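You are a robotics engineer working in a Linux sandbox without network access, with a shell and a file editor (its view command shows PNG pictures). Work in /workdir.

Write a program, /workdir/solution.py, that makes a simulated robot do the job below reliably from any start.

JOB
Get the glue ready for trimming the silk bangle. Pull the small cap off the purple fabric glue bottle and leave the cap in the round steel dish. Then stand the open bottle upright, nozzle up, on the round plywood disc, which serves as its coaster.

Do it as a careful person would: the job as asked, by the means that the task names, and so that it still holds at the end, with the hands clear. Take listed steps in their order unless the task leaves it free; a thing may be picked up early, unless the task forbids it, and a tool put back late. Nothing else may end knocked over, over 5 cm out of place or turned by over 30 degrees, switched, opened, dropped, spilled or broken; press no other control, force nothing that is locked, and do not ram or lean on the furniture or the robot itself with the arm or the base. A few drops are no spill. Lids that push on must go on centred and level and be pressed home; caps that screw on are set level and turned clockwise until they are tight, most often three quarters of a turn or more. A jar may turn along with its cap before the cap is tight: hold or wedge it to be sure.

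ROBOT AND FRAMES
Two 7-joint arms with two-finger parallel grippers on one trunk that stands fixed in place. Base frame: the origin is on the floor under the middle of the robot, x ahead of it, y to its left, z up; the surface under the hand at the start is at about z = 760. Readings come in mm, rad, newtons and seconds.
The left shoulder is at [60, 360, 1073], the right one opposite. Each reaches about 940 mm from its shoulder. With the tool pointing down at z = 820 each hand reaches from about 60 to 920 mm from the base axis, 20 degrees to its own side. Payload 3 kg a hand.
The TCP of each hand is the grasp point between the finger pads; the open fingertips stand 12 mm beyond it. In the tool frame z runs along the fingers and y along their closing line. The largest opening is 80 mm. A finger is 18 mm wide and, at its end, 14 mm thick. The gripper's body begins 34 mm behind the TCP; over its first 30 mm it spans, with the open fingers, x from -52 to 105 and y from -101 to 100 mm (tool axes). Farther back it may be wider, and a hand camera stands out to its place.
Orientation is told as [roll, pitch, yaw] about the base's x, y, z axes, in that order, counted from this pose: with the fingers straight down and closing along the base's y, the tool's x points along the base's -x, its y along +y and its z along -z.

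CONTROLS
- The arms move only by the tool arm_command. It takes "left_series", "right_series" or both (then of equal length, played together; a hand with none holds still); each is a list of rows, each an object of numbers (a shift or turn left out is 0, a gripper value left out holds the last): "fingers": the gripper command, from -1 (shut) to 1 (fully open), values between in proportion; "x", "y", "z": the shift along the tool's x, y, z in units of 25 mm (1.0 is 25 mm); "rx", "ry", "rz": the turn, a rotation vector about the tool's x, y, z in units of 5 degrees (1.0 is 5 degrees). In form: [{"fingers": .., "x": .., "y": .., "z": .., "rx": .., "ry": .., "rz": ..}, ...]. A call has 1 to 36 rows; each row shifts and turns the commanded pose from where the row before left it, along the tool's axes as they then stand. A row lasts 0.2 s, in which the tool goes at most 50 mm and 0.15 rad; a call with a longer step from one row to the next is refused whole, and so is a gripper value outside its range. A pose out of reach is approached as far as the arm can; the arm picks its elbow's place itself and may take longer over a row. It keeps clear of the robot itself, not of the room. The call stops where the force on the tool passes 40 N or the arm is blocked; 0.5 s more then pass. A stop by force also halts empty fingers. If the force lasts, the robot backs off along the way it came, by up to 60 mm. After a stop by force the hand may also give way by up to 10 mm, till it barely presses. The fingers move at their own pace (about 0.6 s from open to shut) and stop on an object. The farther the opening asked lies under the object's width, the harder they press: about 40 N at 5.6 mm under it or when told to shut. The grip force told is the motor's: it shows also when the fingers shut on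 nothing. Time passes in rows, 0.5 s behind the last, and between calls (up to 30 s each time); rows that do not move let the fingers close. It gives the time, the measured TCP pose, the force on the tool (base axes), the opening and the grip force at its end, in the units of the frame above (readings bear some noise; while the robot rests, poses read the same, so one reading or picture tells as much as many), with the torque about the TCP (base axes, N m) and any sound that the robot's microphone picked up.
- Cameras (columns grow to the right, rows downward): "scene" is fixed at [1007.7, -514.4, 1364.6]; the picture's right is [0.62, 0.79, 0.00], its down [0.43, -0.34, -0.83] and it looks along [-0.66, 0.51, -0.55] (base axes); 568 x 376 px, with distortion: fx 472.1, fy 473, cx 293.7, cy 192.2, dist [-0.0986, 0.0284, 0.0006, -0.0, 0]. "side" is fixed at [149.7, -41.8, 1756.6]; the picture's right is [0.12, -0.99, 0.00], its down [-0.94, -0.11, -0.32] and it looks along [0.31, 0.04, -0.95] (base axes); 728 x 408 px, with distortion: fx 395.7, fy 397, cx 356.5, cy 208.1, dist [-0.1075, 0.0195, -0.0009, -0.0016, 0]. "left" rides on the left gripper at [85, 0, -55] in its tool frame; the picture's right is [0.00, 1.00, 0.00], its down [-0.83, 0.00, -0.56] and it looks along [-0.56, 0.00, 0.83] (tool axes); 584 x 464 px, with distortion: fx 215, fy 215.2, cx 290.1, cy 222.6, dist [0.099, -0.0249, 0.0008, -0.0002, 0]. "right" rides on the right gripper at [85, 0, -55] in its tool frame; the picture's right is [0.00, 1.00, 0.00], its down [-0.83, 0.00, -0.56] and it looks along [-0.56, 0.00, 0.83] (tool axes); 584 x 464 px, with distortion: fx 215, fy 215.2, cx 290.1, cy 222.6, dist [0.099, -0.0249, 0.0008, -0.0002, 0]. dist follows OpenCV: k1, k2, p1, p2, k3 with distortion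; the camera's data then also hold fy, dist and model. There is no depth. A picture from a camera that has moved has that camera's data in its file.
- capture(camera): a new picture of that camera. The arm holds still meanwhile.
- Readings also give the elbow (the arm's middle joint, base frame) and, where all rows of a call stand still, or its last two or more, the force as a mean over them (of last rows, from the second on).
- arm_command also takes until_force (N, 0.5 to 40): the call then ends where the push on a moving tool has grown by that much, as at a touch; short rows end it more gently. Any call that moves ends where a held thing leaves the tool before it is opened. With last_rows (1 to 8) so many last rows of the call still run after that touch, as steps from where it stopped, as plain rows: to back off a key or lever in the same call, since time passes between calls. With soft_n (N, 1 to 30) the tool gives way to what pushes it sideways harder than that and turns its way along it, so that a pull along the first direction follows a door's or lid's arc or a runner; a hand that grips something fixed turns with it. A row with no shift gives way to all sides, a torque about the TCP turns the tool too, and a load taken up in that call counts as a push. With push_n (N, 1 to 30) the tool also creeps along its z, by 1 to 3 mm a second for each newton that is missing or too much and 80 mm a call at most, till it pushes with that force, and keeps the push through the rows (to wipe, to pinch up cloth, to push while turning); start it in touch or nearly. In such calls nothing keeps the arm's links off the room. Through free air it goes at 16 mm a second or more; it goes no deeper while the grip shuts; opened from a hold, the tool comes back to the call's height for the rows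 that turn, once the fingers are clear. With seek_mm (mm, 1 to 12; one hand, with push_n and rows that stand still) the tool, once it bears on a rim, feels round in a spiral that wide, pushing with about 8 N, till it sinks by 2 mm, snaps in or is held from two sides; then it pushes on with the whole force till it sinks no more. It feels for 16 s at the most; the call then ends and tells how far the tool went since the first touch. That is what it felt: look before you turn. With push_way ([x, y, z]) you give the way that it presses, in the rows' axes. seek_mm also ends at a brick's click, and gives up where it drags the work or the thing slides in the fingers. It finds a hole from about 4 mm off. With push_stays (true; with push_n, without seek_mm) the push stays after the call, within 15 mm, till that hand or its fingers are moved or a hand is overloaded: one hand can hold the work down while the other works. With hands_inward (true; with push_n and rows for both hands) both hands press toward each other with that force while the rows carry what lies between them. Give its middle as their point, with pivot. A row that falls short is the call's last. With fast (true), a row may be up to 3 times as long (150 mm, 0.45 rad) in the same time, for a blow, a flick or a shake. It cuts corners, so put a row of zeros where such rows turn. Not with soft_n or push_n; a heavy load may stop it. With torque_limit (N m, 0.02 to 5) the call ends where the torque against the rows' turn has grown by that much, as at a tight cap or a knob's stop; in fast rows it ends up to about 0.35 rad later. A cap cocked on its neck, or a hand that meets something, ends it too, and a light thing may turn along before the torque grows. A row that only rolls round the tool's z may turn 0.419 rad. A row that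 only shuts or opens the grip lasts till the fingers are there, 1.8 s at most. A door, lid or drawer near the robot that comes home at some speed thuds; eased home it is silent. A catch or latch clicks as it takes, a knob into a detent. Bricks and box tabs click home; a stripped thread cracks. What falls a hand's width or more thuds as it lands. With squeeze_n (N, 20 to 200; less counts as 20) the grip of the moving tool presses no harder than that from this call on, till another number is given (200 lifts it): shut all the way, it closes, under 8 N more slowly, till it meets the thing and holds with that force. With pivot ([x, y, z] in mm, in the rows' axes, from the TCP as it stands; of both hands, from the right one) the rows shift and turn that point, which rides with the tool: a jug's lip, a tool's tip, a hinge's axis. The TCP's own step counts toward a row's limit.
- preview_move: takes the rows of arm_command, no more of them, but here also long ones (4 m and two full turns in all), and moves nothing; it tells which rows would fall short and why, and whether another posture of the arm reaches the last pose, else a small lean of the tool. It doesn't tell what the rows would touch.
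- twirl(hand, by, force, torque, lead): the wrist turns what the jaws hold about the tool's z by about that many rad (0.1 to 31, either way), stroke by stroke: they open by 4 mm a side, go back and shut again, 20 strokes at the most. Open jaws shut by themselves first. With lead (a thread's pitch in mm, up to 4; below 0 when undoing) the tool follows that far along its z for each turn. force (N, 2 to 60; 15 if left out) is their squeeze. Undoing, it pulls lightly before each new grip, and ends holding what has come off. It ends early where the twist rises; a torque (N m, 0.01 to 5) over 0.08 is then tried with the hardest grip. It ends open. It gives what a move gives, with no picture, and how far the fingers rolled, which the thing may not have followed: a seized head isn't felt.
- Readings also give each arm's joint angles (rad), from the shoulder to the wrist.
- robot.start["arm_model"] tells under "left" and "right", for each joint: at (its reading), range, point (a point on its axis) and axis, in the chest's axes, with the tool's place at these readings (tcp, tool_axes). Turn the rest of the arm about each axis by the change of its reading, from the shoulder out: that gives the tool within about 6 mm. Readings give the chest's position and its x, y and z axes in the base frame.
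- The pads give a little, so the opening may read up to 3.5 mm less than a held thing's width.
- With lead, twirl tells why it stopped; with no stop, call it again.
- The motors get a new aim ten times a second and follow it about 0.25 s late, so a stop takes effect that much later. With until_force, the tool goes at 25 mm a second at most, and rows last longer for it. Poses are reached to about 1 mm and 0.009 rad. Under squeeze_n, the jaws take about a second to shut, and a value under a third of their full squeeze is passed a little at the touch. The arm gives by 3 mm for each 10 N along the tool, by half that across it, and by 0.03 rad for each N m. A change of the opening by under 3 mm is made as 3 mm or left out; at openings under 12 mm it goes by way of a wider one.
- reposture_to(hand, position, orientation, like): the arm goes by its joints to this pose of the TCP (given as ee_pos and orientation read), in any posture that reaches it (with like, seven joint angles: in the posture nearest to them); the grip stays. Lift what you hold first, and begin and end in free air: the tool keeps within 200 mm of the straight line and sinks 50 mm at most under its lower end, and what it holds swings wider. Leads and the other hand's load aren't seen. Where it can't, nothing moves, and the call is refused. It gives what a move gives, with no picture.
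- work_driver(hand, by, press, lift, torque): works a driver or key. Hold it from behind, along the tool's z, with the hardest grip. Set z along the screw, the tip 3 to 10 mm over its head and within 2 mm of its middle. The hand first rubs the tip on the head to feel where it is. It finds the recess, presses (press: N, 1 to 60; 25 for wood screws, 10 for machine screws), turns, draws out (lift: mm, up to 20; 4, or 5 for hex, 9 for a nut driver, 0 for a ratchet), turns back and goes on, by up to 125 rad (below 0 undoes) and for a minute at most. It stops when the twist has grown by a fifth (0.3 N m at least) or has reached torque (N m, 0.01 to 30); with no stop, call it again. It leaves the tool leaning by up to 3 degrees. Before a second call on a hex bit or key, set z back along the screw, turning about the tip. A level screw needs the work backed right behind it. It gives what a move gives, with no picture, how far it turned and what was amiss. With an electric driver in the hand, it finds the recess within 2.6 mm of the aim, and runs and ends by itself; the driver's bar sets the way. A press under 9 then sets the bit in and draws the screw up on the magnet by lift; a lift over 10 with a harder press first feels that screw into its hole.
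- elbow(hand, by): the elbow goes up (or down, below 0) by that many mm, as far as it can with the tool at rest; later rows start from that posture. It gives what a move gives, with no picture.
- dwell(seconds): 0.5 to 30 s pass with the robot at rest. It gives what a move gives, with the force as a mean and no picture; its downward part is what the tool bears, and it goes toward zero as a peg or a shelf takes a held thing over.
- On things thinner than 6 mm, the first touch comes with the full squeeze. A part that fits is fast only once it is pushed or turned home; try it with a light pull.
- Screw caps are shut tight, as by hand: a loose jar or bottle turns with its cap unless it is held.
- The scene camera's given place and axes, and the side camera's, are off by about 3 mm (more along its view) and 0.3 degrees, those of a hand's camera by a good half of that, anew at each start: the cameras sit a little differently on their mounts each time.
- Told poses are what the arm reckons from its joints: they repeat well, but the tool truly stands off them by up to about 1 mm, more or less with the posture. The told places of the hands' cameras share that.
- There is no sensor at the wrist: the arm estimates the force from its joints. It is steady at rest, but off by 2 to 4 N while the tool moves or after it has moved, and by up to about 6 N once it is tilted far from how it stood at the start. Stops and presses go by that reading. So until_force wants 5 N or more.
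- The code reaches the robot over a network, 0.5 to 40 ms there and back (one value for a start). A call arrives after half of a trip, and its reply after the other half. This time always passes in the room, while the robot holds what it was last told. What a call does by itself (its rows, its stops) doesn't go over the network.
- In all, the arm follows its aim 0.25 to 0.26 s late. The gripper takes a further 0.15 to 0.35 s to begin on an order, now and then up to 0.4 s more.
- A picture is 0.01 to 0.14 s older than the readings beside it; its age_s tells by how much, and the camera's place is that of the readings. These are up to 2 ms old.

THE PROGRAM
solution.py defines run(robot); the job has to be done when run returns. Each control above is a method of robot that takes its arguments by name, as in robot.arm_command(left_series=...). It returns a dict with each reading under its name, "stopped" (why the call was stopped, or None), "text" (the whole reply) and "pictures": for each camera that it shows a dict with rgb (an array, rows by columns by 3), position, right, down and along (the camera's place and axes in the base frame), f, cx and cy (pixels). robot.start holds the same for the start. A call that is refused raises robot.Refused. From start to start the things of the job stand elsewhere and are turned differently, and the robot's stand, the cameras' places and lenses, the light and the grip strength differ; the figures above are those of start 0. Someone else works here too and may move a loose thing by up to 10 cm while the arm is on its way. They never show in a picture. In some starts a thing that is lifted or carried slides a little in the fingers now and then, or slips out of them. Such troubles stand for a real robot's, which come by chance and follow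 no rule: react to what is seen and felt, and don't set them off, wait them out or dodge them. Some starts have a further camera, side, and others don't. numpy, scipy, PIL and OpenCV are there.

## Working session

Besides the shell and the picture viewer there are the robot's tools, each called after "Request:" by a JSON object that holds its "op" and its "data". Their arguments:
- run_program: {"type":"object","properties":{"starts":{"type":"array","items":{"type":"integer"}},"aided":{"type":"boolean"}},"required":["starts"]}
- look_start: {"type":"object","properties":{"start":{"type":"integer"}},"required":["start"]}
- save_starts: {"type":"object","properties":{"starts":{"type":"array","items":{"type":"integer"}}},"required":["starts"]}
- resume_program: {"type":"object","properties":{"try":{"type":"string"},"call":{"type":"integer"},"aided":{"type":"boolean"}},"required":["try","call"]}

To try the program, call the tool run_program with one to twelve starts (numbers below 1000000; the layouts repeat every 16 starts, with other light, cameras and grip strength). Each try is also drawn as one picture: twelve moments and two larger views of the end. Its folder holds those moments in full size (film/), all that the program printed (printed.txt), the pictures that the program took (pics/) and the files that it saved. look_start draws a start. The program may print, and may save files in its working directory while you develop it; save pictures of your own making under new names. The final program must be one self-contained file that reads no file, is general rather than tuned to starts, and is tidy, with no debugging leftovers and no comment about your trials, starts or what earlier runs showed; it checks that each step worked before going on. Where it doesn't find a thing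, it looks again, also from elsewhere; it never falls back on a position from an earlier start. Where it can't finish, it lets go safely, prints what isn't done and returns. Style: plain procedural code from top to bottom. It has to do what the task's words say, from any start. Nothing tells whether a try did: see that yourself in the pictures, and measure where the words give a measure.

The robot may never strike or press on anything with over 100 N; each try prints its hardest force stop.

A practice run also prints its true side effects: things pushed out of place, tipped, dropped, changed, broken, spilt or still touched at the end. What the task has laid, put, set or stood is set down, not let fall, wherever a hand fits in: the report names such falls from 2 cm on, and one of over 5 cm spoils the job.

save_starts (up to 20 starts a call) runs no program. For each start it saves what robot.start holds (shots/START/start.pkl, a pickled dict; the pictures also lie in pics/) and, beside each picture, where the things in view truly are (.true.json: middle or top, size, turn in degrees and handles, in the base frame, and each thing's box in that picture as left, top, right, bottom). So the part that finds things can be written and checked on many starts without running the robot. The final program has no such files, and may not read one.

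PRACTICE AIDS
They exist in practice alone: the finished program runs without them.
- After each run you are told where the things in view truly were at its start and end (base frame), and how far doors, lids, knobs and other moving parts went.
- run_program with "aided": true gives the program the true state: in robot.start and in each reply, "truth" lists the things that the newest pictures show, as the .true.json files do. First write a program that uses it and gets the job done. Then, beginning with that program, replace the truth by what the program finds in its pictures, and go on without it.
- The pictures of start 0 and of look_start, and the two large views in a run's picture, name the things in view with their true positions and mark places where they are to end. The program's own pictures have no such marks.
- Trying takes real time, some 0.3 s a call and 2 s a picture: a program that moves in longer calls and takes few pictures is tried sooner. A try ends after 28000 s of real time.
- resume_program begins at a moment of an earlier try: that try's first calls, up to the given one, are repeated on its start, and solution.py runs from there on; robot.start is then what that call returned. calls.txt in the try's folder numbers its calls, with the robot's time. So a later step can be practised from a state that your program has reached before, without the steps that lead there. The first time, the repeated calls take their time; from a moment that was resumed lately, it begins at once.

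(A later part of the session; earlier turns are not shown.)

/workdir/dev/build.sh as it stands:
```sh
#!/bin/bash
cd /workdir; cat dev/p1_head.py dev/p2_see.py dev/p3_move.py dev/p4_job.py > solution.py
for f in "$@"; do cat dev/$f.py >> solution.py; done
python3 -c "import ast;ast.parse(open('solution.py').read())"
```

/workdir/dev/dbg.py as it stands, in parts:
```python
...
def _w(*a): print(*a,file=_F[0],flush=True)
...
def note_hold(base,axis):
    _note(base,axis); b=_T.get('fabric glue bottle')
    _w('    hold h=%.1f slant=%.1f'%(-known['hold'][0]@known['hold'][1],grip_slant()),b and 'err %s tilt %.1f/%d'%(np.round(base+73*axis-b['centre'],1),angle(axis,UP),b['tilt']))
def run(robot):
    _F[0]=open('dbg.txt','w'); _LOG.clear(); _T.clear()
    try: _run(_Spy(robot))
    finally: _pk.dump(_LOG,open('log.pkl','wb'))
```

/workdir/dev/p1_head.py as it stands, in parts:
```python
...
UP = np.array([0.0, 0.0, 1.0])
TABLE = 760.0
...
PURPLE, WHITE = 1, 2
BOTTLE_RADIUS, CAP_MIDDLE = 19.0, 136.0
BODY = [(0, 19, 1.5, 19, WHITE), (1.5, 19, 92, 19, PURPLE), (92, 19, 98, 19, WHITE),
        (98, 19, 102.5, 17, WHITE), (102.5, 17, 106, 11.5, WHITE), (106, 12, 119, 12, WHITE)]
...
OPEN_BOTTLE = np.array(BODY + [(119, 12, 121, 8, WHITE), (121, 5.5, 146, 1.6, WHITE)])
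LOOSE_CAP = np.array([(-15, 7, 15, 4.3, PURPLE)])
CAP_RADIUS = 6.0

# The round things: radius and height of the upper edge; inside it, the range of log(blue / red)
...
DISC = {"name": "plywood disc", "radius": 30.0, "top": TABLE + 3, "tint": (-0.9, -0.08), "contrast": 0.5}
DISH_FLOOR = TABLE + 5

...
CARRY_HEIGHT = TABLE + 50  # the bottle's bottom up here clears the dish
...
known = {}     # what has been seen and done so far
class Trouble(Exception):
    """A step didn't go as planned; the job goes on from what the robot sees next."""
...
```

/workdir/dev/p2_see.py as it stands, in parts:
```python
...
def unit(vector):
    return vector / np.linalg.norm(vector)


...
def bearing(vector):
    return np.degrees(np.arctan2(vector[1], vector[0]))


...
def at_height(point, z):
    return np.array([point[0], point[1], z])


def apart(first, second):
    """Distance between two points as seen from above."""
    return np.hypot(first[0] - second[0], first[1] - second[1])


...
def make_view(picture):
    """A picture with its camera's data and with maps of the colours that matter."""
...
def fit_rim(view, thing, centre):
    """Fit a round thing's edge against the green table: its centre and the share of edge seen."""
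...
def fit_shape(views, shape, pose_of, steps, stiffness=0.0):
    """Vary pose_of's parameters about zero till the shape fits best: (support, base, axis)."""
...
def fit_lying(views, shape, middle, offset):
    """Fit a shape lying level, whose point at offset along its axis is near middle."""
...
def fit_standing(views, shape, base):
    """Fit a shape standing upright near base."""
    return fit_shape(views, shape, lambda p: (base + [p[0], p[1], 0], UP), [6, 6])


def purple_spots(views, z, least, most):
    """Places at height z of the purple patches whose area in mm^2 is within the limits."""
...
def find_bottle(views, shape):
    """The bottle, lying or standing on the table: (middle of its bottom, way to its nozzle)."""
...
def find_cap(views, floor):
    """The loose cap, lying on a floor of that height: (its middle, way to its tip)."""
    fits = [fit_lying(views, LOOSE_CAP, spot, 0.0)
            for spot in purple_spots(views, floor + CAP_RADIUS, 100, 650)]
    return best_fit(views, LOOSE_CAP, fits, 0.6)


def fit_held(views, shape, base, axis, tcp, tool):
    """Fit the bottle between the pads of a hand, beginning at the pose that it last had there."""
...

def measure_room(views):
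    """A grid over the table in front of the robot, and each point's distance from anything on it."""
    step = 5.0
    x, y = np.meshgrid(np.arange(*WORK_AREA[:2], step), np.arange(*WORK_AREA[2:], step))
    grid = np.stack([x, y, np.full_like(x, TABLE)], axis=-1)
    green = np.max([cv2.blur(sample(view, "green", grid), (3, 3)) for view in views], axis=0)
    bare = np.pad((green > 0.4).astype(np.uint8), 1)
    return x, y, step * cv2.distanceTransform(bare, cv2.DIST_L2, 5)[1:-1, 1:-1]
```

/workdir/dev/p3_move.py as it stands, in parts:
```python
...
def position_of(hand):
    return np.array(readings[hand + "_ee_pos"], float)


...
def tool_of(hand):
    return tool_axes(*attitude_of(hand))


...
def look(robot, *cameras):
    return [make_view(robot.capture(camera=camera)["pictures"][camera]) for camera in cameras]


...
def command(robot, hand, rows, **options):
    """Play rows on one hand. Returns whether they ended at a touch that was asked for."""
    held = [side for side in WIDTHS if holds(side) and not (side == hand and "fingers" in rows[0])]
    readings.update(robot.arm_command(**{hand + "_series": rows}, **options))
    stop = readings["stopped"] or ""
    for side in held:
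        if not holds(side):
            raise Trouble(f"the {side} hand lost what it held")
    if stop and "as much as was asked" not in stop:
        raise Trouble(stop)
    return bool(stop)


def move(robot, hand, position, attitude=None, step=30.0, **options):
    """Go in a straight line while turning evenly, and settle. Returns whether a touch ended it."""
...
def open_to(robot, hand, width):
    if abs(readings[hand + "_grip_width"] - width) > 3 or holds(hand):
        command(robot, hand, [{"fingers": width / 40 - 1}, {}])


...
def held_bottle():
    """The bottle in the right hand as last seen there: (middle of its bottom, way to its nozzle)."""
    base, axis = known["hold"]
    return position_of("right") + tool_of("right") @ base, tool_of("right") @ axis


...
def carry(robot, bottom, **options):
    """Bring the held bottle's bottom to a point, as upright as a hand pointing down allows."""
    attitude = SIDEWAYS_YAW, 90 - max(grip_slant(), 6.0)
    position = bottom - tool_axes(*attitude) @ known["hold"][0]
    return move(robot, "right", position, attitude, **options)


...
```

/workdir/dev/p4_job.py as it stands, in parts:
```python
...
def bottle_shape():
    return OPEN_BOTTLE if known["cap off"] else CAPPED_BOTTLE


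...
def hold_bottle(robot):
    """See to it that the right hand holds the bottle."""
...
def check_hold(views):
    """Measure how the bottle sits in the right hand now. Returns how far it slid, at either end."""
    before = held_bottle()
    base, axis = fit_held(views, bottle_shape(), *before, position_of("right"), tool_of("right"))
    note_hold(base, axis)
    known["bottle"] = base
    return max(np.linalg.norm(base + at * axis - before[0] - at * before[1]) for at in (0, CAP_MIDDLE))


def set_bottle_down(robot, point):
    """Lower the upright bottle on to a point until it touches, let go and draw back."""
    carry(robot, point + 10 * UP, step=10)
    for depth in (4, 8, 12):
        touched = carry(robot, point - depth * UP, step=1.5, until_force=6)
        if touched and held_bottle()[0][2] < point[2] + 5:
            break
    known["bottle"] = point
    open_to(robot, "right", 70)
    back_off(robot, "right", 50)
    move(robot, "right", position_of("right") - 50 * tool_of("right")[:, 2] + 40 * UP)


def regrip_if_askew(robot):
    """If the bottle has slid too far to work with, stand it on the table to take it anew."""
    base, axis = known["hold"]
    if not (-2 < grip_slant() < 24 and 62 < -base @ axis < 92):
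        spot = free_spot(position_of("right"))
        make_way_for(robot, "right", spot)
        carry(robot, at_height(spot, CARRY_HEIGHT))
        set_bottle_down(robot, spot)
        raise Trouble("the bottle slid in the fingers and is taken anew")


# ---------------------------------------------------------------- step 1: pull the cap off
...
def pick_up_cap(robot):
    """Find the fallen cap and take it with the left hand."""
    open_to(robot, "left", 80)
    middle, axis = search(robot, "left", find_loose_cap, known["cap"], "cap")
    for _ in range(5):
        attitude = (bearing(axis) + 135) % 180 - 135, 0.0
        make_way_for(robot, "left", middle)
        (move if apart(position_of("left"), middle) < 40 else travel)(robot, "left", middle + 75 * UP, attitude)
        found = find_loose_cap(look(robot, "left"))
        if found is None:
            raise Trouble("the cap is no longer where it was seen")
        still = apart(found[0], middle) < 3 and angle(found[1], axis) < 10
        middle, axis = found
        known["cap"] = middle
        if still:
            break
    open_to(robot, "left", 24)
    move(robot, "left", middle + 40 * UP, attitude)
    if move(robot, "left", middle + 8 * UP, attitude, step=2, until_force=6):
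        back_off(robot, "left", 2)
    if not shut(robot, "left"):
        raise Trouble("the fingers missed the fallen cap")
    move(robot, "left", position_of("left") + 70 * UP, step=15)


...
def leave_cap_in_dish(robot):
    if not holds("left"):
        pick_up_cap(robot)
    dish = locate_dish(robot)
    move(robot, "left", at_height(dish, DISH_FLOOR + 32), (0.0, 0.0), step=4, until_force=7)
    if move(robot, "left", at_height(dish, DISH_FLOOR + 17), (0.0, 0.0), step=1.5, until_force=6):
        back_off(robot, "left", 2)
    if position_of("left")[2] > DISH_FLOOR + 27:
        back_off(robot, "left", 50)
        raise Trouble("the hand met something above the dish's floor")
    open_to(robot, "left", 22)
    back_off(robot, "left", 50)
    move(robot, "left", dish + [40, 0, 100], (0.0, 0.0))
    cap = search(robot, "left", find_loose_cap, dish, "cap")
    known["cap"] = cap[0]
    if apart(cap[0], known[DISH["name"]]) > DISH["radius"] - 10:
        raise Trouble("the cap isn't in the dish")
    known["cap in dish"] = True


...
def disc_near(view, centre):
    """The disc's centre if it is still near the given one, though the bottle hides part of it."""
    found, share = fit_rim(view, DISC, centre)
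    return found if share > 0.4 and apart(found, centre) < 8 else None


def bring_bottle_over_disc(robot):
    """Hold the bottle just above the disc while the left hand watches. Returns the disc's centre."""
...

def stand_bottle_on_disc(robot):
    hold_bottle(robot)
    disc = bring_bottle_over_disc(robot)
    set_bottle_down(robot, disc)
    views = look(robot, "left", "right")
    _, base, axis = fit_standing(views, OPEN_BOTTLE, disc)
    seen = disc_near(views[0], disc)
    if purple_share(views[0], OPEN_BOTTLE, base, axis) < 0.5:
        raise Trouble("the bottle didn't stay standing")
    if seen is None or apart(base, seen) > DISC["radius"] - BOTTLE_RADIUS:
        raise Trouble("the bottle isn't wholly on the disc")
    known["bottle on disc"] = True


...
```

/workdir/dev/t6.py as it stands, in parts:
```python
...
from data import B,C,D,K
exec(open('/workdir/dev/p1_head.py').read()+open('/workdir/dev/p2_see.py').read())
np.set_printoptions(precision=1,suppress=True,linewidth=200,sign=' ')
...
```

```bash
cd /workdir; python3 - <<'EOF'
import re
p='dev/p1_head.py'; s=open(p).read()
old=s[s.index('BODY = ['):s.index('LOOSE_CAP =')]
new='''BODY = [(0, 19, 1.5, 19, WHITE), (1.5, 19, 98, 19, PURPLE), (98, 19, 103.5, 17, WHITE),
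        (103.5, 17, 107, 11.5, WHITE), (107, 12, 120, 12, WHITE), (120, 12, 121, 8, WHITE)]
CAPPED_BOTTLE = np.array(BODY + [(121, 7, 151, 4.3, PURPLE)])
OPEN_BOTTLE = np.array(BODY + [(121, 5.5, 147, 1.6, WHITE)])
'''
open(p,'w').write(s.replace(old,new))
EOF
cat > dev/t7.py <<'EOF'
import sys,time,pickle,glob; sys.path.insert(0,'/workdir/dev')
from data import B,C,D,K
exec(open('/workdir/dev/p1_head.py').read()+open('/workdir/dev/p2_see.py').read())
np.set_printoptions(precision=1,suppress=True,linewidth=200,sign=' ')
for f in sorted(glob.glob('/workdir/runs/%s*/log.pkl'%sys.argv[1])):
    L=pickle.load(open(f,'rb'))
    for i,(who,c,r,rd,T) in enumerate(L[:-1]):
        if c=='left' and who=='stand_bottle_on_disc':
            V=[make_view(r['pictures']['left']),make_view(L[i+1][2]['pictures']['right'])]
            tb=np.array(T[B]['centre']); td=np.array(T[K]['centre']); out=[]
            for sel in ([0],[1],[0,1]):
                _,b,a=fit_standing([V[k] for k in sel],OPEN_BOTTLE,at_height(td,763)); out.append((b-tb)[:2])
            for v in V:
                d,sh=fit_rim(v,DISC,at_height(td,763)); out.append((d-td)[:2]); out.append(round(sh,2))
            print(f.split('/')[-2],(tb-td)[:2],*out)
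        if c=='right' and who.startswith('close_in'):
            sh=OPEN_BOTTLE if T[B]['tilt']<45 else CAPPED_BOTTLE
            b,a=find_bottle([make_view(r['pictures']['right'])],sh); print('    ',b+73*a-T[B]['centre'],round(bearing(a),1))
EOF
python3 dev/t7.py 005; cat dev/data.py
```

```text
     [-0.9 -0.4  0. ] -176.3
     [ 0.4 -0.5  0. ] -176.4
     [ 0.1  0.9  1. ] 0.0
     [ 0.3  0.   1. ] 0.0
     [-0.3  0.6  1. ] 0.0
     [-0.  -0.2  1. ] 0.0
005_start0 [ 1. -6.] [ 0.1  4.3] [-0.4  0.7] [ 0.1  1.8] [-0.9  4.6] 0.75 [-0.7  0.9] 0.78
     [-0.2 -0.4  0. ] -176.3
     [ 0.7  0.1  0. ] -176.2
005_start1 [ 2. -6.] [-0.8 -1.2] [ 0.1  3.2] [-0.7  1.4] [-0.6 -0.3] 0.75 [ 0.2  2.3] 0.72
     [ 0.1 -0.5  0. ] -176.4
     [ 0.7  0.2  0. ] -176.3
     [ 0.7 -0.1  0. ] -176.2
     [ 1.3  0.4  0. ] -176.1
005_start7 [ 1. -5.] [-2.8  6.5] [-0.3  0.2] [-0.2  0.9] [-1.4  3.8] 0.77 [-0.5  0.7] 0.75
     [-3.2  0.6  0. ] -176.0
     [-3.4  0.7  0. ] -176.1
     [-3.1  0.6  0. ] -175.3
     [-2.9  0.8  0. ] -175.2
005_start8 [ 1. -3.] [-3.7  2.9] [-0.5  5.2] [-1.8  3.8] [-3.8  3. ] 0.73 [-0.1  4.4] 0.75
import pickle,json,glob,os,numpy as np
np.set_printoptions(precision=2,suppress=True,linewidth=200)
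def start(i):
    s=pickle.load(open(f'/workdir/shots/{i}/start.pkl','rb')); T={};seen={}
    for c in s['pictures']:
        seen[c]={t['name']:t for t in json.load(open(f'/workdir/shots/{i}/pics/000_{c}.true.json'))['things']}
        T.update(seen[c])
    return s,T,seen
def starts(): return sorted(int(d) for d in os.listdir('/workdir/shots'))
B,C,D,K='fabric glue bottle','glue cap','steel dish','plywood pendant disc'
def project(pic,P):
    d=np.asarray(P,float)-pic['position']; z=d@pic['along']; x=d@pic['right']/z; y=d@pic['down']/z
    k1,k2,p1,p2,k3=pic.get('dist',[0]*5); r=x*x+y*y; g=1+r*(k1+r*(k2+r*k3))
    return np.stack([pic['f']*(x*g+2*p1*x*y+p2*(r+2*x*x))+pic['cx'],pic.get('fy',pic['f'])*(y*g+p1*(r+2*y*y)+2*p2*x*y)+pic['cy']],-1)
```

```bash
cd /workdir; python3 - <<'EOF'
def sub(p,old,new):
    s=open(p).read(); assert s.count(old)==1,(p,old,s.count(old)); open(p,'w').write(s.replace(old,new))
H,S,M,J=('dev/p%s.py'%n for n in('1_head','2_see','3_move','4_job'))
sub(H,'CAP_RADIUS = 6.0\n','CAP_RADIUS, CAP_HALF_LENGTH = 6.0, 15.0\n')
sub(H,'DISH_FLOOR = TABLE + 5','DISH_FLOOR = TABLE + 7')
sub(S,'''    """The loose cap, lying on a floor of that height: (its middle, way to its tip)."""
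    fits = [fit_lying(views, LOOSE_CAP, spot, 0.0)
            for spot in purple_spots(views, floor + CAP_RADIUS, 100, 650)]
''','''    """The loose cap, lying or standing on a floor of that height: (its middle, way to its tip)."""
    fits = [fit_lying(views, LOOSE_CAP, spot, 0.0)
            for spot in purple_spots(views, floor + CAP_RADIUS, 100, 650)]
    fits += [fit_standing(views, LOOSE_CAP, spot)
             for spot in purple_spots(views, floor + CAP_HALF_LENGTH, 80, 650)]
''')
sub(S,'''def measure_room(views):''','''def fit_resting(view, shape, base, axis):
    """Fit a nearly upright bottle whose bottom's edge rests at the height of base."""
    def pose_of(p):
        way = unit(axis + [np.radians(p[2]), np.radians(p[3]), 0])
        return base + [p[0], p[1], BOTTLE_RADIUS * np.hypot(way[0], way[1])], way

    return fit_shape([view], shape, pose_of, np.array([4, 4, 2, 3]), stiffness=np.array([0, 0, 20, 20]))[1:]


def measure_room(views):''')
sub(J,'''def set_bottle_down(robot, point):
    """Lower the upright bottle on to a point until it touches, let go and draw back."""
    carry(robot, point + 10 * UP, step=10)
    for depth in (4, 8, 12):
        touched = carry(robot, point - depth * UP, step=1.5, until_force=6)
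        if touched and held_bottle()[0][2] < point[2] + 5:
            break
    known["bottle"] = point
    open_to(robot, "right", 70)
''','''def lower_bottle(robot, point):
    """Lower the upright bottle on to a point until it touches."""
    known["bottle"] = point
    carry(robot, point + 10 * UP, step=10)
    for depth in (4, 8, 12):
        touched = carry(robot, point - depth * UP, step=1.5, until_force=6)
        if touched and held_bottle()[0][2] < point[2] + 5:
            break


def release_bottle(robot):
    open_to(robot, "right", 70)
''')
sub(J,'''        carry(robot, at_height(spot, CARRY_HEIGHT))
        set_bottle_down(robot, spot)
        raise''','''        carry(robot, at_height(spot, CARRY_HEIGHT))
        lower_bottle(robot, spot)
        release_bottle(robot)
        raise''')
sub(J,'''        carry(robot, at_height(spot, CARRY_HEIGHT))
        set_bottle_down(robot, spot)

''','''        carry(robot, at_height(spot, CARRY_HEIGHT))
        lower_bottle(robot, spot)
        release_bottle(robot)

''')
sub(J,'''def stand_bottle_on_disc(robot):
    hold_bottle(robot)
    disc = bring_bottle_over_disc(robot)
    set_bottle_down(robot, disc)
''','''def centre_bottle_on_disc(robot, disc):
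    """Lower the bottle on to the disc, and anew until one picture shows it in the disc's middle."""
    aim = disc
    for _ in range(4):
        lower_bottle(robot, aim)
        view = look(robot, "left")[0]
        seen = disc_near(view, disc)
        if seen is None:
            break
        base, axis = fit_resting(view, OPEN_BOTTLE, seen, held_bottle()[1])
        if apart(base, seen) < 3.5:
            return
        aim = aim + at_height(seen - base, 0)
        move(robot, "right", position_of("right") + 8 * UP, step=4)
    carry(robot, at_height(disc, CARRY_HEIGHT), step=15)
    raise Trouble("the bottle didn't come down in the middle of the disc")


def stand_bottle_on_disc(robot):
    hold_bottle(robot)
    disc = bring_bottle_over_disc(robot)
    centre_bottle_on_disc(robot, disc)
    release_bottle(robot)
''')
sub(J,'''    """Measure how the bottle sits in the right hand now. Returns how far it slid, at either end."""
    before = held_bottle()
    base, axis = fit_held(views, bottle_shape(), *before, position_of("right"), tool_of("right"))
    note_hold(base, axis)
    known["bottle"] = base
    return max(np.linalg.norm(base + at * axis - before[0] - at * before[1]) for at in (0, CAP_MIDDLE))
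''','''    """Measure how the bottle sits in the right hand now."""
    base, axis = fit_held(views, bottle_shape(), *held_bottle(), position_of("right"), tool_of("right"))
    note_hold(base, axis)
    known["bottle"] = base
''')
sub(J,'''    open_to(robot, "left", 24)
    move(robot, "left", middle + 40 * UP, attitude)
    if move(robot, "left", middle + 8 * UP, attitude, step=2, until_force=6):
''','''    floor = middle - (CAP_HALF_LENGTH if axis[2] > 0.7 else CAP_RADIUS) * UP
    open_to(robot, "left", 24)
    move(robot, "left", floor + 50 * UP, attitude)
    if move(robot, "left", floor + 14 * UP, attitude, step=2, until_force=6):
''')
sub(J,'''        attitude = (bearing(axis) + 135) % 180 - 135, 0.0
''','''        attitude = (0.0 if axis[2] > 0.7 else (bearing(axis) + 135) % 180 - 135), 0.0
''')
sub(J,'DISH_FLOOR + 32','DISH_FLOOR + 30'); sub(J,'DISH_FLOOR + 17','DISH_FLOOR + 15'); sub(J,'DISH_FLOOR + 27','DISH_FLOOR + 25')
s=open('dev/dbg.py').read()
s=s.replace("def run(robot):\n    _F[0]","""_fr=fit_resting
def fit_resting(view,shape,base,axis):
    b,a=_fr(view,shape,base,axis); _w('    resting off',np.round(b-base,1),np.round(np.degrees(a[:2]),1)); return b,a
def run(robot):
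    _F[0]""")
open('dev/dbg.py','w').write(s)
EOF
cat > dev/sm.py <<'EOF'
"""short summary of runs: python3 dev/sm.py 006"""
import sys,glob,pickle,re,numpy as np
sys.path.insert(0,'/workdir/dev')
from data import B,C,D,K
for d in sorted(glob.glob('/workdir/runs/%s*'%sys.argv[1]),key=lambda d:int(d.split('start')[-1].split('_')[0])):
    t=open(d+'/dbg.txt').read().splitlines()
    L=pickle.load(open(d+'/log.pkl','rb')); T0=L[3][4]; T=L[-1][4]
    last=[l for l in t if re.match(r'\d+ [\d.]+ [LR] ',l)][-1].split()
    s='%s calls %s t %s'%(d.split('/')[-1],last[0],last[1])
    if B in T:
        s+=' off %s tilt %d cap %s'%((np.array(T[B]['centre'])-T[K]['centre'])[:2],T[B]['tilt'],(np.array(T[C]['centre'])-T[D]['centre']))
        for n in (D,K):
            m=np.array(T[n]['centre'])-T0[n]['centre']
            if abs(m).max()>3: s+=' MOVED %s %s'%(n[:5],m)
    print(s)
    for l in t:
        if 'resting' in l or ('stopped' in l and 'as much as' not in l) or 'thud' in l: print('     ',re.sub(r'q \[.*?\]','',l)[:190])
EOF
dev/build.sh dbg
```

```text
(no output)
```

Request:
{"op": "run_program", "data": {"starts": [2,6,9,10,11,12,13,14,15], "aided": true}}

```text
start 2: the program ran to its end; ended at 311 s after 518 calls; force stops 0; side effects: none; picture: runs/006_start2/film.png
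truly, at the start (base frame, mm): fabric glue bottle middle [682.0, 53.0, 779.0], turned 94.0 degrees; steel dish middle [578.0, 167.0, 776.0], turned 35.0 degrees; plywood pendant disc middle [614.0, -58.0, 761.0], turned -117.0 degrees; tweezer leg middle [673.0, -149.0, 764.0], turned to -0.0 degrees (shut 0.0, open 5.0); tweezers middle [685.0, -144.0, 764.0], turned -2.0 degrees; pearl bead chain middle [679.0, 174.0, 761.0]; round stone middle [671.0, -230.0, 765.0], turned 35.0 degrees; round stone middle [677.0, -243.0, 765.0], turned -14.0 degrees; peacock silk bangle middle [751.0, 192.0, 766.0], turned -90.0 degrees; oval stone middle [656.0, -293.0, 765.0], turned -83.0 degrees; round stone middle [683.0, -259.0, 765.0], turned 57.0 degrees; oval stone middle [670.0, -279.0, 765.0], turned -11.0 degrees; gold ball chain middle [723.0, 151.0, 761.0]; silk strand middle [636.0, 501.0, 761.0]; glue cap middle [619.0, 49.0, 779.0], turned 94.0 degrees; oval stone middle [706.0, -230.0, 765.0], turned -57.0 degrees
truly, at the end (base frame, mm): fabric glue bottle middle [516.0, -253.0, 833.0], turned -16.0 degrees; steel dish middle [578.0, 167.0, 776.0], turned 35.0 degrees; plywood pendant disc middle [614.0, -58.0, 761.0], turned -117.0 degrees; oval stone middle [656.0, -293.0, 765.0], turned -83.0 degrees; oval stone middle [670.0, -279.0, 765.0], turned -11.0 degrees; oval stone middle [686.0, -287.0, 765.0], turned -80.0 degrees; stone tray middle [685.0, -275.0, 767.0], turned -90.0 degrees; round stone middle [683.0, -259.0, 765.0], turned 57.0 degrees; round stone middle [697.0, -278.0, 765.0], turned 70.0 degrees; round stone middle [677.0, -243.0, 765.0], turned -14.0 degrees; round stone middle [671.0, -230.0, 765.0], turned 35.0 degrees; silk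 strand middle [636.0, 501.0, 761.0]; oval stone middle [704.0, -250.0, 765.0], turned 33.0 degrees; round stone middle [717.0, -258.0, 765.0], turned -21.0 degrees; oval stone middle [706.0, -230.0, 765.0], turned -57.0 degrees; red stone strip middle [722.0, -228.0, 765.0], turned -81.0 degrees
truly, parts that move: tweezer leg turns from 0 (shut) to 5 (open) degrees: -0 at the start, -0 to -0 on the way, -0 at the end
Trying again: the dish doesn't stay in place
Trying again: the dish doesn't stay in place
Trying again: the dish doesn't stay in place
Trying again: the dish doesn't stay in place
Trying again: the dish doesn't stay in place
Trying again: the dish doesn't stay in place
Trying again: the dish doesn't stay in place
Trying again: the dish doesn't stay in place
Trying again: the dish doesn't stay in place
Trying again: the dish doesn't stay in place
Trying again: the dish doesn't stay in place
Trying again: the dish doesn't stay in place
Trying again: the dish doesn't stay in place
Trying again: the dish doesn't stay in place
Trying again: the dish doesn't stay in place
Not done: leave the cap in the steel dish; stand the bottle on the plywood disc

start 6: the program ran to its end; ended at 142 s after 101 calls; force stops 0; side effects: none; picture: runs/006_start6/film.png
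truly, at the start (base frame, mm): fabric glue bottle middle [732.0, 53.0, 779.0], turned 94.0 degrees; steel dish middle [543.0, 149.0, 776.0], turned -139.0 degrees; plywood pendant disc middle [575.0, -291.0, 761.0], turned -131.0 degrees; glue cap middle [669.0, 49.0, 779.0], turned 94.0 degrees; pearl bead chain middle [729.0, 174.0, 761.0]; gold ball chain middle [773.0, 151.0, 761.0]; oval stone middle [706.0, -293.0, 765.0], turned -83.0 degrees; oval stone middle [720.0, -279.0, 765.0], turned -11.0 degrees; round stone middle [721.0, -230.0, 765.0], turned 35.0 degrees; round stone middle [727.0, -243.0, 765.0], turned -14.0 degrees; blue stone strip middle [722.0, -309.0, 765.0], turned -8.0 degrees; peacock silk bangle middle [801.0, 192.0, 766.0], turned -90.0 degrees; round stone middle [733.0, -259.0, 765.0], turned 57.0 degrees; stone tray middle [735.0, -275.0, 767.0], turned -90.0 degrees; oval stone middle [736.0, -287.0, 765.0], turned -80.0 degrees; white stone strip middle [740.0, -230.0, 765.0], turned 59.0 degrees
truly, at the end (base frame, mm): fabric glue bottle middle [576.0, -293.0, 836.0], turned -14.0 degrees; steel dish middle [543.0, 149.0, 776.0], turned -139.0 degrees; plywood pendant disc middle [575.0, -291.0, 761.0], turned -131.0 degrees; oval stone middle [706.0, -293.0, 765.0], turned -83.0 degrees; oval stone middle [720.0, -279.0, 765.0], turned -11.0 degrees; tweezers middle [735.0, -144.0, 764.0], turned -2.0 degrees; oval stone middle [736.0, -287.0, 765.0], turned -80.0 degrees; tweezer leg middle [723.0, -149.0, 764.0], turned to -0.0 degrees (shut 0.0, open 5.0); stone tray middle [735.0, -275.0, 767.0], turned -90.0 degrees; round stone middle [747.0, -278.0, 765.0], turned 70.0 degrees; round stone middle [733.0, -259.0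, 765.0], turned 57.0 degrees; round stone middle [721.0, -230.0, 765.0], turned 35.0 degrees; round stone middle [727.0, -243.0, 765.0], turned -14.0 degrees; glue gun switch middle [780.0, -571.0, 791.0], slid to 0.0 (shut 0.0, open 8.0); oval stone middle [754.0, -250.0, 765.0], turned 33.0 degrees; white stone strip middle [740.0, -230.0, 765.0], turned 59.0 degrees
truly, parts that move: tweezer leg turns from 0 (shut) to 5 (open) degrees: -0 at the start, -0 to -0 on the way, -0 at the end; glue gun switch slides from 0 (shut) to 8 (open) mm: 0 at the start, 0 to 0 on the way, 0 at the end
Trying again: the cap isn't in the dish
The job is done.

start 9: the program ran to its end; ended at 94 s after 70 calls; force stops 0; side effects: none; picture: runs/006_start9/film.png
truly, at the start (base frame, mm): fabric glue bottle middle [682.0, 3.0, 779.0], turned 94.0 degrees; steel dish middle [488.0, 305.0, 776.0], turned -21.0 degrees; plywood pendant disc middle [492.0, -122.0, 761.0], turned 134.0 degrees; pearl bead chain middle [679.0, 124.0, 761.0]; silk strand middle [636.0, 451.0, 761.0]; peacock silk bangle middle [751.0, 142.0, 766.0], turned -90.0 degrees; silk strand middle [700.0, 429.0, 761.0]; gold ball chain middle [723.0, 101.0, 761.0]; round stone middle [671.0, -280.0, 765.0], turned 35.0 degrees; tweezer leg middle [673.0, -199.0, 764.0], turned to -0.0 degrees (shut 0.0, open 5.0); tweezers middle [685.0, -194.0, 764.0], turned -2.0 degrees; round stone middle [677.0, -293.0, 765.0], turned -14.0 degrees; oval stone middle [656.0, -343.0, 765.0], turned -83.0 degrees; oval stone middle [670.0, -329.0, 765.0], turned -11.0 degrees; round stone middle [683.0, -309.0, 765.0], turned 57.0 degrees; stone tray middle [685.0, -325.0, 767.0],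 turned -90.0 degrees
truly, at the end (base frame, mm): fabric glue bottle middle [492.0, -122.0, 836.0], turned -15.0 degrees; steel dish middle [488.0, 305.0, 776.0], turned -21.0 degrees; plywood pendant disc middle [492.0, -122.0, 761.0], turned 134.0 degrees; round stone middle [671.0, -280.0, 765.0], turned 35.0 degrees; tweezer leg middle [673.0, -199.0, 764.0], turned to -0.0 degrees (shut 0.0, open 5.0); tweezers middle [685.0, -194.0, 764.0], turned -2.0 degrees; round stone middle [677.0, -293.0, 765.0], turned -14.0 degrees; oval stone middle [656.0, -343.0, 765.0], turned -83.0 degrees; oval stone middle [670.0, -329.0, 765.0], turned -11.0 degrees; round stone middle [683.0, -309.0, 765.0], turned 57.0 degrees; stone tray middle [685.0, -325.0, 767.0], turned -90.0 degrees; oval stone middle [686.0, -337.0, 765.0], turned -80.0 degrees; oval stone middle [706.0, -280.0, 765.0], turned -57.0 degrees; oval stone middle [704.0, -300.0, 765.0], turned 33.0 degrees; round stone middle [717.0, -308.0, 765.0], turned -21.0 degrees; pearl bead chain middle [679.0, 124.0, 761.0]
truly, parts that move: tweezer leg turns from 0 (shut) to 5 (open) degrees: -0 at the start, -0 to -0 on the way, -0 at the end
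The job is done.

start 10: the program ran to its end; ended at 93 s after 74 calls; force stops 0; side effects: none; picture: runs/006_start10/film.png
truly, at the start (base frame, mm): fabric glue bottle middle [632.0, 53.0, 779.0], turned 94.0 degrees; steel dish middle [482.0, 287.0, 776.0], turned -57.0 degrees; plywood pendant disc middle [351.0, -258.0, 761.0], turned -24.0 degrees; oval stone middle [605.0, -293.0, 765.0], turned -83.0 degrees; blue stone strip middle [622.0, -309.0, 765.0], turned -8.0 degrees; oval stone middle [620.0, -279.0, 765.0], turned -11.0 degrees; oval stone middle [636.0, -287.0, 765.0], turned -80.0 degrees; stone tray middle [635.0, -275.0, 767.0], turned -90.0 degrees; round stone middle [632.0, -259.0, 765.0], turned 57.0 degrees; round stone middle [647.0, -278.0, 765.0], turned 70.0 degrees; round stone middle [627.0, -243.0, 765.0], turned -14.0 degrees; round stone middle [621.0, -230.0, 765.0], turned 35.0 degrees; oval stone middle [654.0, -250.0, 765.0], turned 33.0 degrees; white stone strip middle [640.0, -230.0, 765.0], turned 59.0 degrees; round stone middle [667.0, -258.0, 765.0], turned -21.0 degrees; oval stone middle [656.0, -230.0, 765.0], turned -57.0 degrees
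truly, at the end (base frame, mm): fabric glue bottle middle [352.0, -257.0, 836.0], turned -16.0 degrees; steel dish middle [482.0, 287.0, 776.0], turned -57.0 degrees; plywood pendant disc middle [351.0, -258.0, 761.0], turned -24.0 degrees; oval stone middle [605.0, -293.0, 765.0], turned -83.0 degrees; blue stone strip middle [622.0, -309.0, 765.0], turned -8.0 degrees; oval stone middle [620.0, -279.0, 765.0], turned -11.0 degrees; oval stone middle [636.0, -287.0, 765.0], turned -80.0 degrees; stone tray middle [635.0, -275.0, 767.0], turned -90.0 degrees; round stone middle [632.0, -259.0, 765.0], turned 57.0 degrees; round stone middle [627.0, -243.0, 765.0], turned -14.0 degrees; round stone middle [621.0, -230.0, 765.0], turned 35.0 degrees; round stone middle [647.0, -278.0, 765.0], turned 70.0 degrees; white stone strip middle [640.0, -230.0, 765.0], turned 59.0 degrees; oval stone middle [654.0, -250.0, 765.0], turned 33.0 degrees; tweezers middle [635.0, -144.0, 764.0], turned -2.0 degrees; tweezer leg middle [623.0, -150.0, 764.0], turned to -0.0 degrees (shut 0.0, open 5.0)
truly, parts that move: tweezer leg turns from 0 (shut) to 5 (open) degrees: -0 at the start, -0 to -0 on the way, -0 at the end
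The job is done.

start 11: the program ran to its end; ended at 145 s after 108 calls; force stops 0; side effects: none; picture: runs/006_start11/film.png
truly, at the start (base frame, mm): fabric glue bottle middle [682.0, 103.0, 779.0], turned 94.0 degrees; steel dish middle [576.0, 225.0, 776.0], turned -79.0 degrees; plywood pendant disc middle [520.0, 95.0, 761.0], turned 20.0 degrees; oval stone middle [656.0, -243.0, 765.0], turned -83.0 degrees; round stone middle [671.0, -180.0, 765.0], turned 35.0 degrees; round stone middle [677.0, -193.0, 765.0], turned -14.0 degrees; oval stone middle [670.0, -229.0, 765.0], turned -11.0 degrees; round stone middle [683.0, -209.0, 765.0], turned 57.0 degrees; tweezer leg middle [673.0, -100.0, 764.0], turned to -0.0 degrees (shut 0.0, open 5.0); tweezers middle [685.0, -94.0, 764.0], turned -2.0 degrees; stone tray middle [685.0, -225.0, 767.0], turned -90.0 degrees; oval stone middle [686.0, -237.0, 765.0], turned -80.0 degrees; round stone middle [697.0, -228.0, 765.0], turned 70.0 degrees; oval stone middle [704.0, -200.0, 765.0], turned 33.0 degrees; oval stone middle [706.0, -180.0, 765.0], turned -57.0 degrees; pearl bead chain middle [679.0, 224.0, 761.0]
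truly, at the end (base frame, mm): fabric glue bottle middle [520.0, 97.0, 836.0], turned 120.0 degrees; steel dish middle [576.0, 225.0, 776.0], turned -79.0 degrees; plywood pendant disc middle [520.0, 95.0, 761.0], turned 20.0 degrees; glue cap middle [583.0, 223.0, 772.0], turned 101.0 degrees; tweezers middle [685.0, -94.0, 764.0], turned -2.0 degrees; tweezer leg middle [673.0, -100.0, 764.0], turned to -0.0 degrees (shut 0.0, open 5.0); pearl bead chain middle [679.0, 224.0, 761.0]; plastic bangle middle [736.0, 46.0, 766.0], turned -90.0 degrees; oval stone middle [706.0, -180.0, 765.0], turned -57.0 degrees; gold chain offcut middle [713.0, 252.0, 761.0], turned -90.0 degrees; oval stone middle [704.0, -200.0, 765.0], turned 33.0 degrees; gold ball chain middle [723.0, 201.0, 761.0]; stone tray middle [685.0, -225.0, 767.0], turned -90.0 degrees; round stone middle [717.0, -208.0, 765.0], turned -21.0 degrees; round stone middle [697.0, -228.0, 765.0], turned 70.0 degrees; oval stone middle [686.0, -237.0, 765.0], turned -80.0 degrees
truly, parts that move: tweezer leg turns from 0 (shut) to 5 (open) degrees: -0 at the start, -0 to -0 on the way, -0 at the end
Trying again: the right hand lost what it held
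Trying again: the right hand lost what it held
The job is done.

start 12: the program ran to its end; ended at 107 s after 83 calls; force stops 0; side effects: none; picture: runs/006_start12/film.png
truly, at the start (base frame, mm): fabric glue bottle middle [682.0, 103.0, 779.0], turned 94.0 degrees; steel dish middle [415.0, 406.0, 776.0], turned 147.0 degrees; plywood pendant disc middle [394.0, 12.0, 761.0], turned 37.0 degrees; round stone middle [671.0, -180.0, 765.0], turned 35.0 degrees; oval stone middle [656.0, -243.0, 765.0], turned -83.0 degrees; round stone middle [677.0, -193.0, 765.0], turned -14.0 degrees; oval stone middle [670.0, -229.0, 765.0], turned -11.0 degrees; round stone middle [683.0, -209.0, 765.0], turned 57.0 degrees; stone tray middle [685.0, -225.0, 767.0], turned -90.0 degrees; blue stone strip middle [672.0, -259.0, 765.0], turned -8.0 degrees; oval stone middle [686.0, -237.0, 765.0], turned -80.0 degrees; oval stone middle [704.0, -200.0, 765.0], turned 33.0 degrees; round stone middle [697.0, -228.0, 765.0], turned 70.0 degrees; oval stone middle [706.0, -180.0, 765.0], turned -57.0 degrees; tweezer leg middle [673.0, -100.0, 764.0], turned to -0.0 degrees (shut 0.0, open 5.0); tweezers middle [685.0, -94.0, 764.0], turned -2.0 degrees
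truly, at the end (base frame, mm): fabric glue bottle middle [392.0, 13.0, 836.0], turned -15.0 degrees; steel dish middle [415.0, 406.0, 776.0], turned 147.0 degrees; plywood pendant disc middle [394.0, 12.0, 761.0], turned 37.0 degrees; glue cap middle [413.0, 404.0, 772.0], turned -86.0 degrees; tweezer leg middle [673.0, -100.0, 764.0], turned to -0.0 degrees (shut 0.0, open 5.0); tweezers middle [685.0, -94.0, 764.0], turned -2.0 degrees; oval stone middle [656.0, -243.0, 765.0], turned -83.0 degrees; round stone middle [677.0, -193.0, 765.0], turned -14.0 degrees; oval stone middle [670.0, -229.0, 765.0], turned -11.0 degrees; round stone middle [683.0, -209.0, 765.0], turned 57.0 degrees; stone tray middle [685.0, -225.0, 767.0], turned -90.0 degrees; blue stone strip middle [672.0, -259.0, 765.0], turned -8.0 degrees; oval stone middle [706.0, -180.0, 765.0], turned -57.0 degrees; oval stone middle [686.0, -237.0, 765.0], turned -80.0 degrees; oval stone middle [704.0, -200.0, 765.0], turned 33.0 degrees; round stone middle [697.0, -228.0, 765.0], turned 70.0 degrees
truly, parts that move: tweezer leg turns from 0 (shut) to 5 (open) degrees: -0 at the start, -0 to -0 on the way, -0 at the end
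Trying again: the bottle didn't come down in the middle of the disc
The job is done.

start 13: the program ran to its end; ended at 119 s after 90 calls; force stops 0; side effects: none; picture: runs/006_start13/film.png
truly, at the start (base frame, mm): fabric glue bottle middle [732.0, 53.0, 779.0], turned 94.0 degrees; steel dish middle [443.0, 8.0, 776.0], turned 75.0 degrees; plywood pendant disc middle [509.0, -186.0, 761.0], turned 25.0 degrees; glue cap middle [669.0, 49.0, 779.0], turned 94.0 degrees; pearl bead chain middle [729.0, 174.0, 761.0]; gold ball chain middle [773.0, 151.0, 761.0]; oval stone middle [706.0, -293.0, 765.0], turned -83.0 degrees; round stone middle [721.0, -230.0, 765.0], turned 35.0 degrees; round stone middle [727.0, -243.0, 765.0], turned -14.0 degrees; oval stone middle [720.0, -279.0, 765.0], turned -11.0 degrees; tweezer leg middle [723.0, -149.0, 764.0], turned to -0.0 degrees (shut 0.0, open 5.0); tweezers middle [735.0, -144.0, 764.0], turned -2.0 degrees; round stone middle [733.0, -259.0, 765.0], turned 57.0 degrees; white stone strip middle [740.0, -230.0, 765.0], turned 59.0 degrees; peacock silk bangle middle [801.0, 192.0, 766.0], turned -90.0 degrees; blue stone strip middle [722.0, -309.0, 765.0], turned -8.0 degrees
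truly, at the end (base frame, mm): fabric glue bottle middle [508.0, -188.0, 836.0], turned 31.0 degrees; steel dish middle [443.0, 8.0, 776.0], turned 75.0 degrees; plywood pendant disc middle [509.0, -186.0, 761.0], turned 25.0 degrees; glue cap middle [447.0, 8.0, 772.0], turned -93.0 degrees; round stone middle [721.0, -230.0, 765.0], turned 35.0 degrees; round stone middle [727.0, -243.0, 765.0], turned -14.0 degrees; round stone middle [733.0, -259.0, 765.0], turned 57.0 degrees; stone tray middle [735.0, -275.0, 767.0], turned -90.0 degrees; white stone strip middle [740.0, -230.0, 765.0], turned 59.0 degrees; oval stone middle [754.0, -250.0, 765.0], turned 33.0 degrees; oval stone middle [756.0, -230.0, 765.0], turned -57.0 degrees; round stone middle [767.0, -258.0, 765.0], turned -21.0 degrees; pearl chain offcut middle [770.0, -274.0, 765.0], turned -145.0 degrees; tweezer leg middle [723.0, -149.0, 764.0], turned to -0.0 degrees (shut 0.0, open 5.0); tweezers middle [735.0, -144.0, 764.0], turned -2.0 degrees; red stone strip middle [772.0, -228.0, 765.0], turned -81.0 degrees
truly, parts that move: tweezer leg turns from 0 (shut) to 5 (open) degrees: -0 at the start, -0 to -0 on the way, -0 at the end; glue gun trigger turns from 0 (shut) to 22 (open) degrees: -0 at the start, -0 to -0 on the way, -0 at the end
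Trying again: the right hand lost what it held
The job is done.

start 14: the program ran to its end; ended at 301 s after 209 calls; force stops 0; side effects: none; picture: runs/006_start14/film.png
truly, at the start (base frame, mm): fabric glue bottle middle [682.0, 103.0, 779.0], turned 94.0 degrees; steel dish middle [456.0, 390.0, 776.0], turned -168.0 degrees; plywood pendant disc middle [645.0, 14.0, 761.0], turned -114.0 degrees; round stone middle [671.0, -180.0, 765.0], turned 35.0 degrees; round stone middle [677.0, -193.0, 765.0], turned -14.0 degrees; oval stone middle [656.0, -243.0, 765.0], turned -83.0 degrees; oval stone middle [670.0, -229.0, 765.0], turned -11.0 degrees; round stone middle [683.0, -209.0, 765.0], turned 57.0 degrees; stone tray middle [685.0, -225.0, 767.0], turned -90.0 degrees; oval stone middle [686.0, -237.0, 765.0], turned -80.0 degrees; oval stone middle [704.0, -200.0, 765.0], turned 33.0 degrees; oval stone middle [706.0, -180.0, 765.0], turned -57.0 degrees; round stone middle [697.0, -228.0, 765.0], turned 70.0 degrees; blue stone strip middle [672.0, -259.0, 765.0], turned -8.0 degrees; tweezer leg middle [673.0, -100.0, 764.0], turned to -0.0 degrees (shut 0.0, open 5.0); round stone middle [717.0, -208.0, 765.0], turned -21.0 degrees
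truly, at the end (base frame, mm): fabric glue bottle middle [646.0, 11.0, 836.0], turned 179.0 degrees; steel dish middle [456.0, 390.0, 776.0], turned -168.0 degrees; plywood pendant disc middle [645.0, 14.0, 761.0], turned -114.0 degrees; tweezer leg middle [673.0, -100.0, 764.0], turned to -0.0 degrees (shut 0.0, open 5.0); tweezers middle [685.0, -94.0, 764.0], turned -2.0 degrees; round stone middle [671.0, -180.0, 765.0], turned 35.0 degrees; round stone middle [677.0, -193.0, 765.0], turned -14.0 degrees; oval stone middle [706.0, -180.0, 765.0], turned -57.0 degrees; pearl bead chain middle [679.0, 224.0, 761.0]; oval stone middle [704.0, -200.0, 765.0], turned 33.0 degrees; stone tray middle [685.0, -225.0, 767.0], turned -90.0 degrees; gold ball chain middle [723.0, 201.0, 761.0]; peacock silk bangle middle [751.0, 242.0, 766.0], turned -90.0 degrees; plastic bangle middle [736.0, 46.0, 766.0], turned -90.0 degrees; gold chain offcut middle [772.0, 196.0, 761.0], turned -90.0 degrees; green stone strip middle [781.0, 193.0, 761.0], turned -164.0 degrees
truly, parts that move: tweezer leg turns from 0 (shut) to 5 (open) degrees: -0 at the start, -0 to -0 on the way, -0 at the end
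Trying again: the right hand lost what it held
Trying again: the right hand lost what it held
Trying again: the right hand lost what it held
Trying again: the right hand lost what it held
Trying again: the right hand lost what it held
The job is done.

start 15: the program ran to its end; ended at 90 s after 70 calls; force stops 0; side effects: none; picture: runs/006_start15/film.png
truly, at the start (base frame, mm): fabric glue bottle middle [632.0, 53.0, 779.0], turned 94.0 degrees; steel dish middle [463.0, 374.0, 776.0], turned 159.0 degrees; plywood pendant disc middle [445.0, 40.0, 761.0], turned -1.0 degrees; round stone middle [621.0, -230.0, 765.0], turned 35.0 degrees; tweezer leg middle [623.0, -150.0, 764.0], turned to -0.0 degrees (shut 0.0, open 5.0); tweezers middle [635.0, -144.0, 764.0], turned -2.0 degrees; round stone middle [627.0, -243.0, 765.0], turned -14.0 degrees; white stone strip middle [640.0, -230.0, 765.0], turned 59.0 degrees; round stone middle [632.0, -259.0, 765.0], turned 57.0 degrees; oval stone middle [620.0, -279.0, 765.0], turned -11.0 degrees; oval stone middle [656.0, -230.0, 765.0], turned -57.0 degrees; oval stone middle [605.0, -293.0, 765.0], turned -83.0 degrees; oval stone middle [654.0, -250.0, 765.0], turned 33.0 degrees; stone tray middle [635.0, -275.0, 767.0], turned -90.0 degrees; oval stone middle [636.0, -287.0, 765.0], turned -80.0 degrees; round stone middle [647.0, -278.0, 765.0], turned 70.0 degrees
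truly, at the end (base frame, mm): fabric glue bottle middle [446.0, 35.0, 836.0], turned -15.0 degrees; steel dish middle [463.0, 374.0, 776.0], turned 159.0 degrees; plywood pendant disc middle [445.0, 40.0, 761.0], turned -1.0 degrees; glue cap middle [462.0, 373.0, 772.0], turned -90.0 degrees; tweezers middle [635.0, -144.0, 764.0], turned -2.0 degrees; tweezer leg middle [623.0, -150.0, 764.0], turned to -0.0 degrees (shut 0.0, open 5.0); pearl bead chain middle [629.0, 174.0, 761.0]; plastic bangle middle [685.0, -4.0, 766.0], turned -90.0 degrees; gold chain offcut middle [663.0, 202.0, 761.0], turned -90.0 degrees; stone tray middle [635.0, -275.0, 767.0], turned -90.0 degrees; gold ball chain middle [673.0, 151.0, 761.0]; peacock silk bangle middle [701.0, 192.0, 766.0], turned -90.0 degrees; silk thread spool middle [753.0, 30.0, 774.0], turned 166.0 degrees; silver thread end middle [742.0, 103.0, 760.0]; silk strand middle [586.0, 501.0, 761.0]; silk thread spool middle [790.0, 51.0, 774.0], turned 165.0 degrees
truly, parts that move: tweezer leg turns from 0 (shut) to 5 (open) degrees: -0 at the start, -0 to -0 on the way, -0 at the end
The job is done.
```

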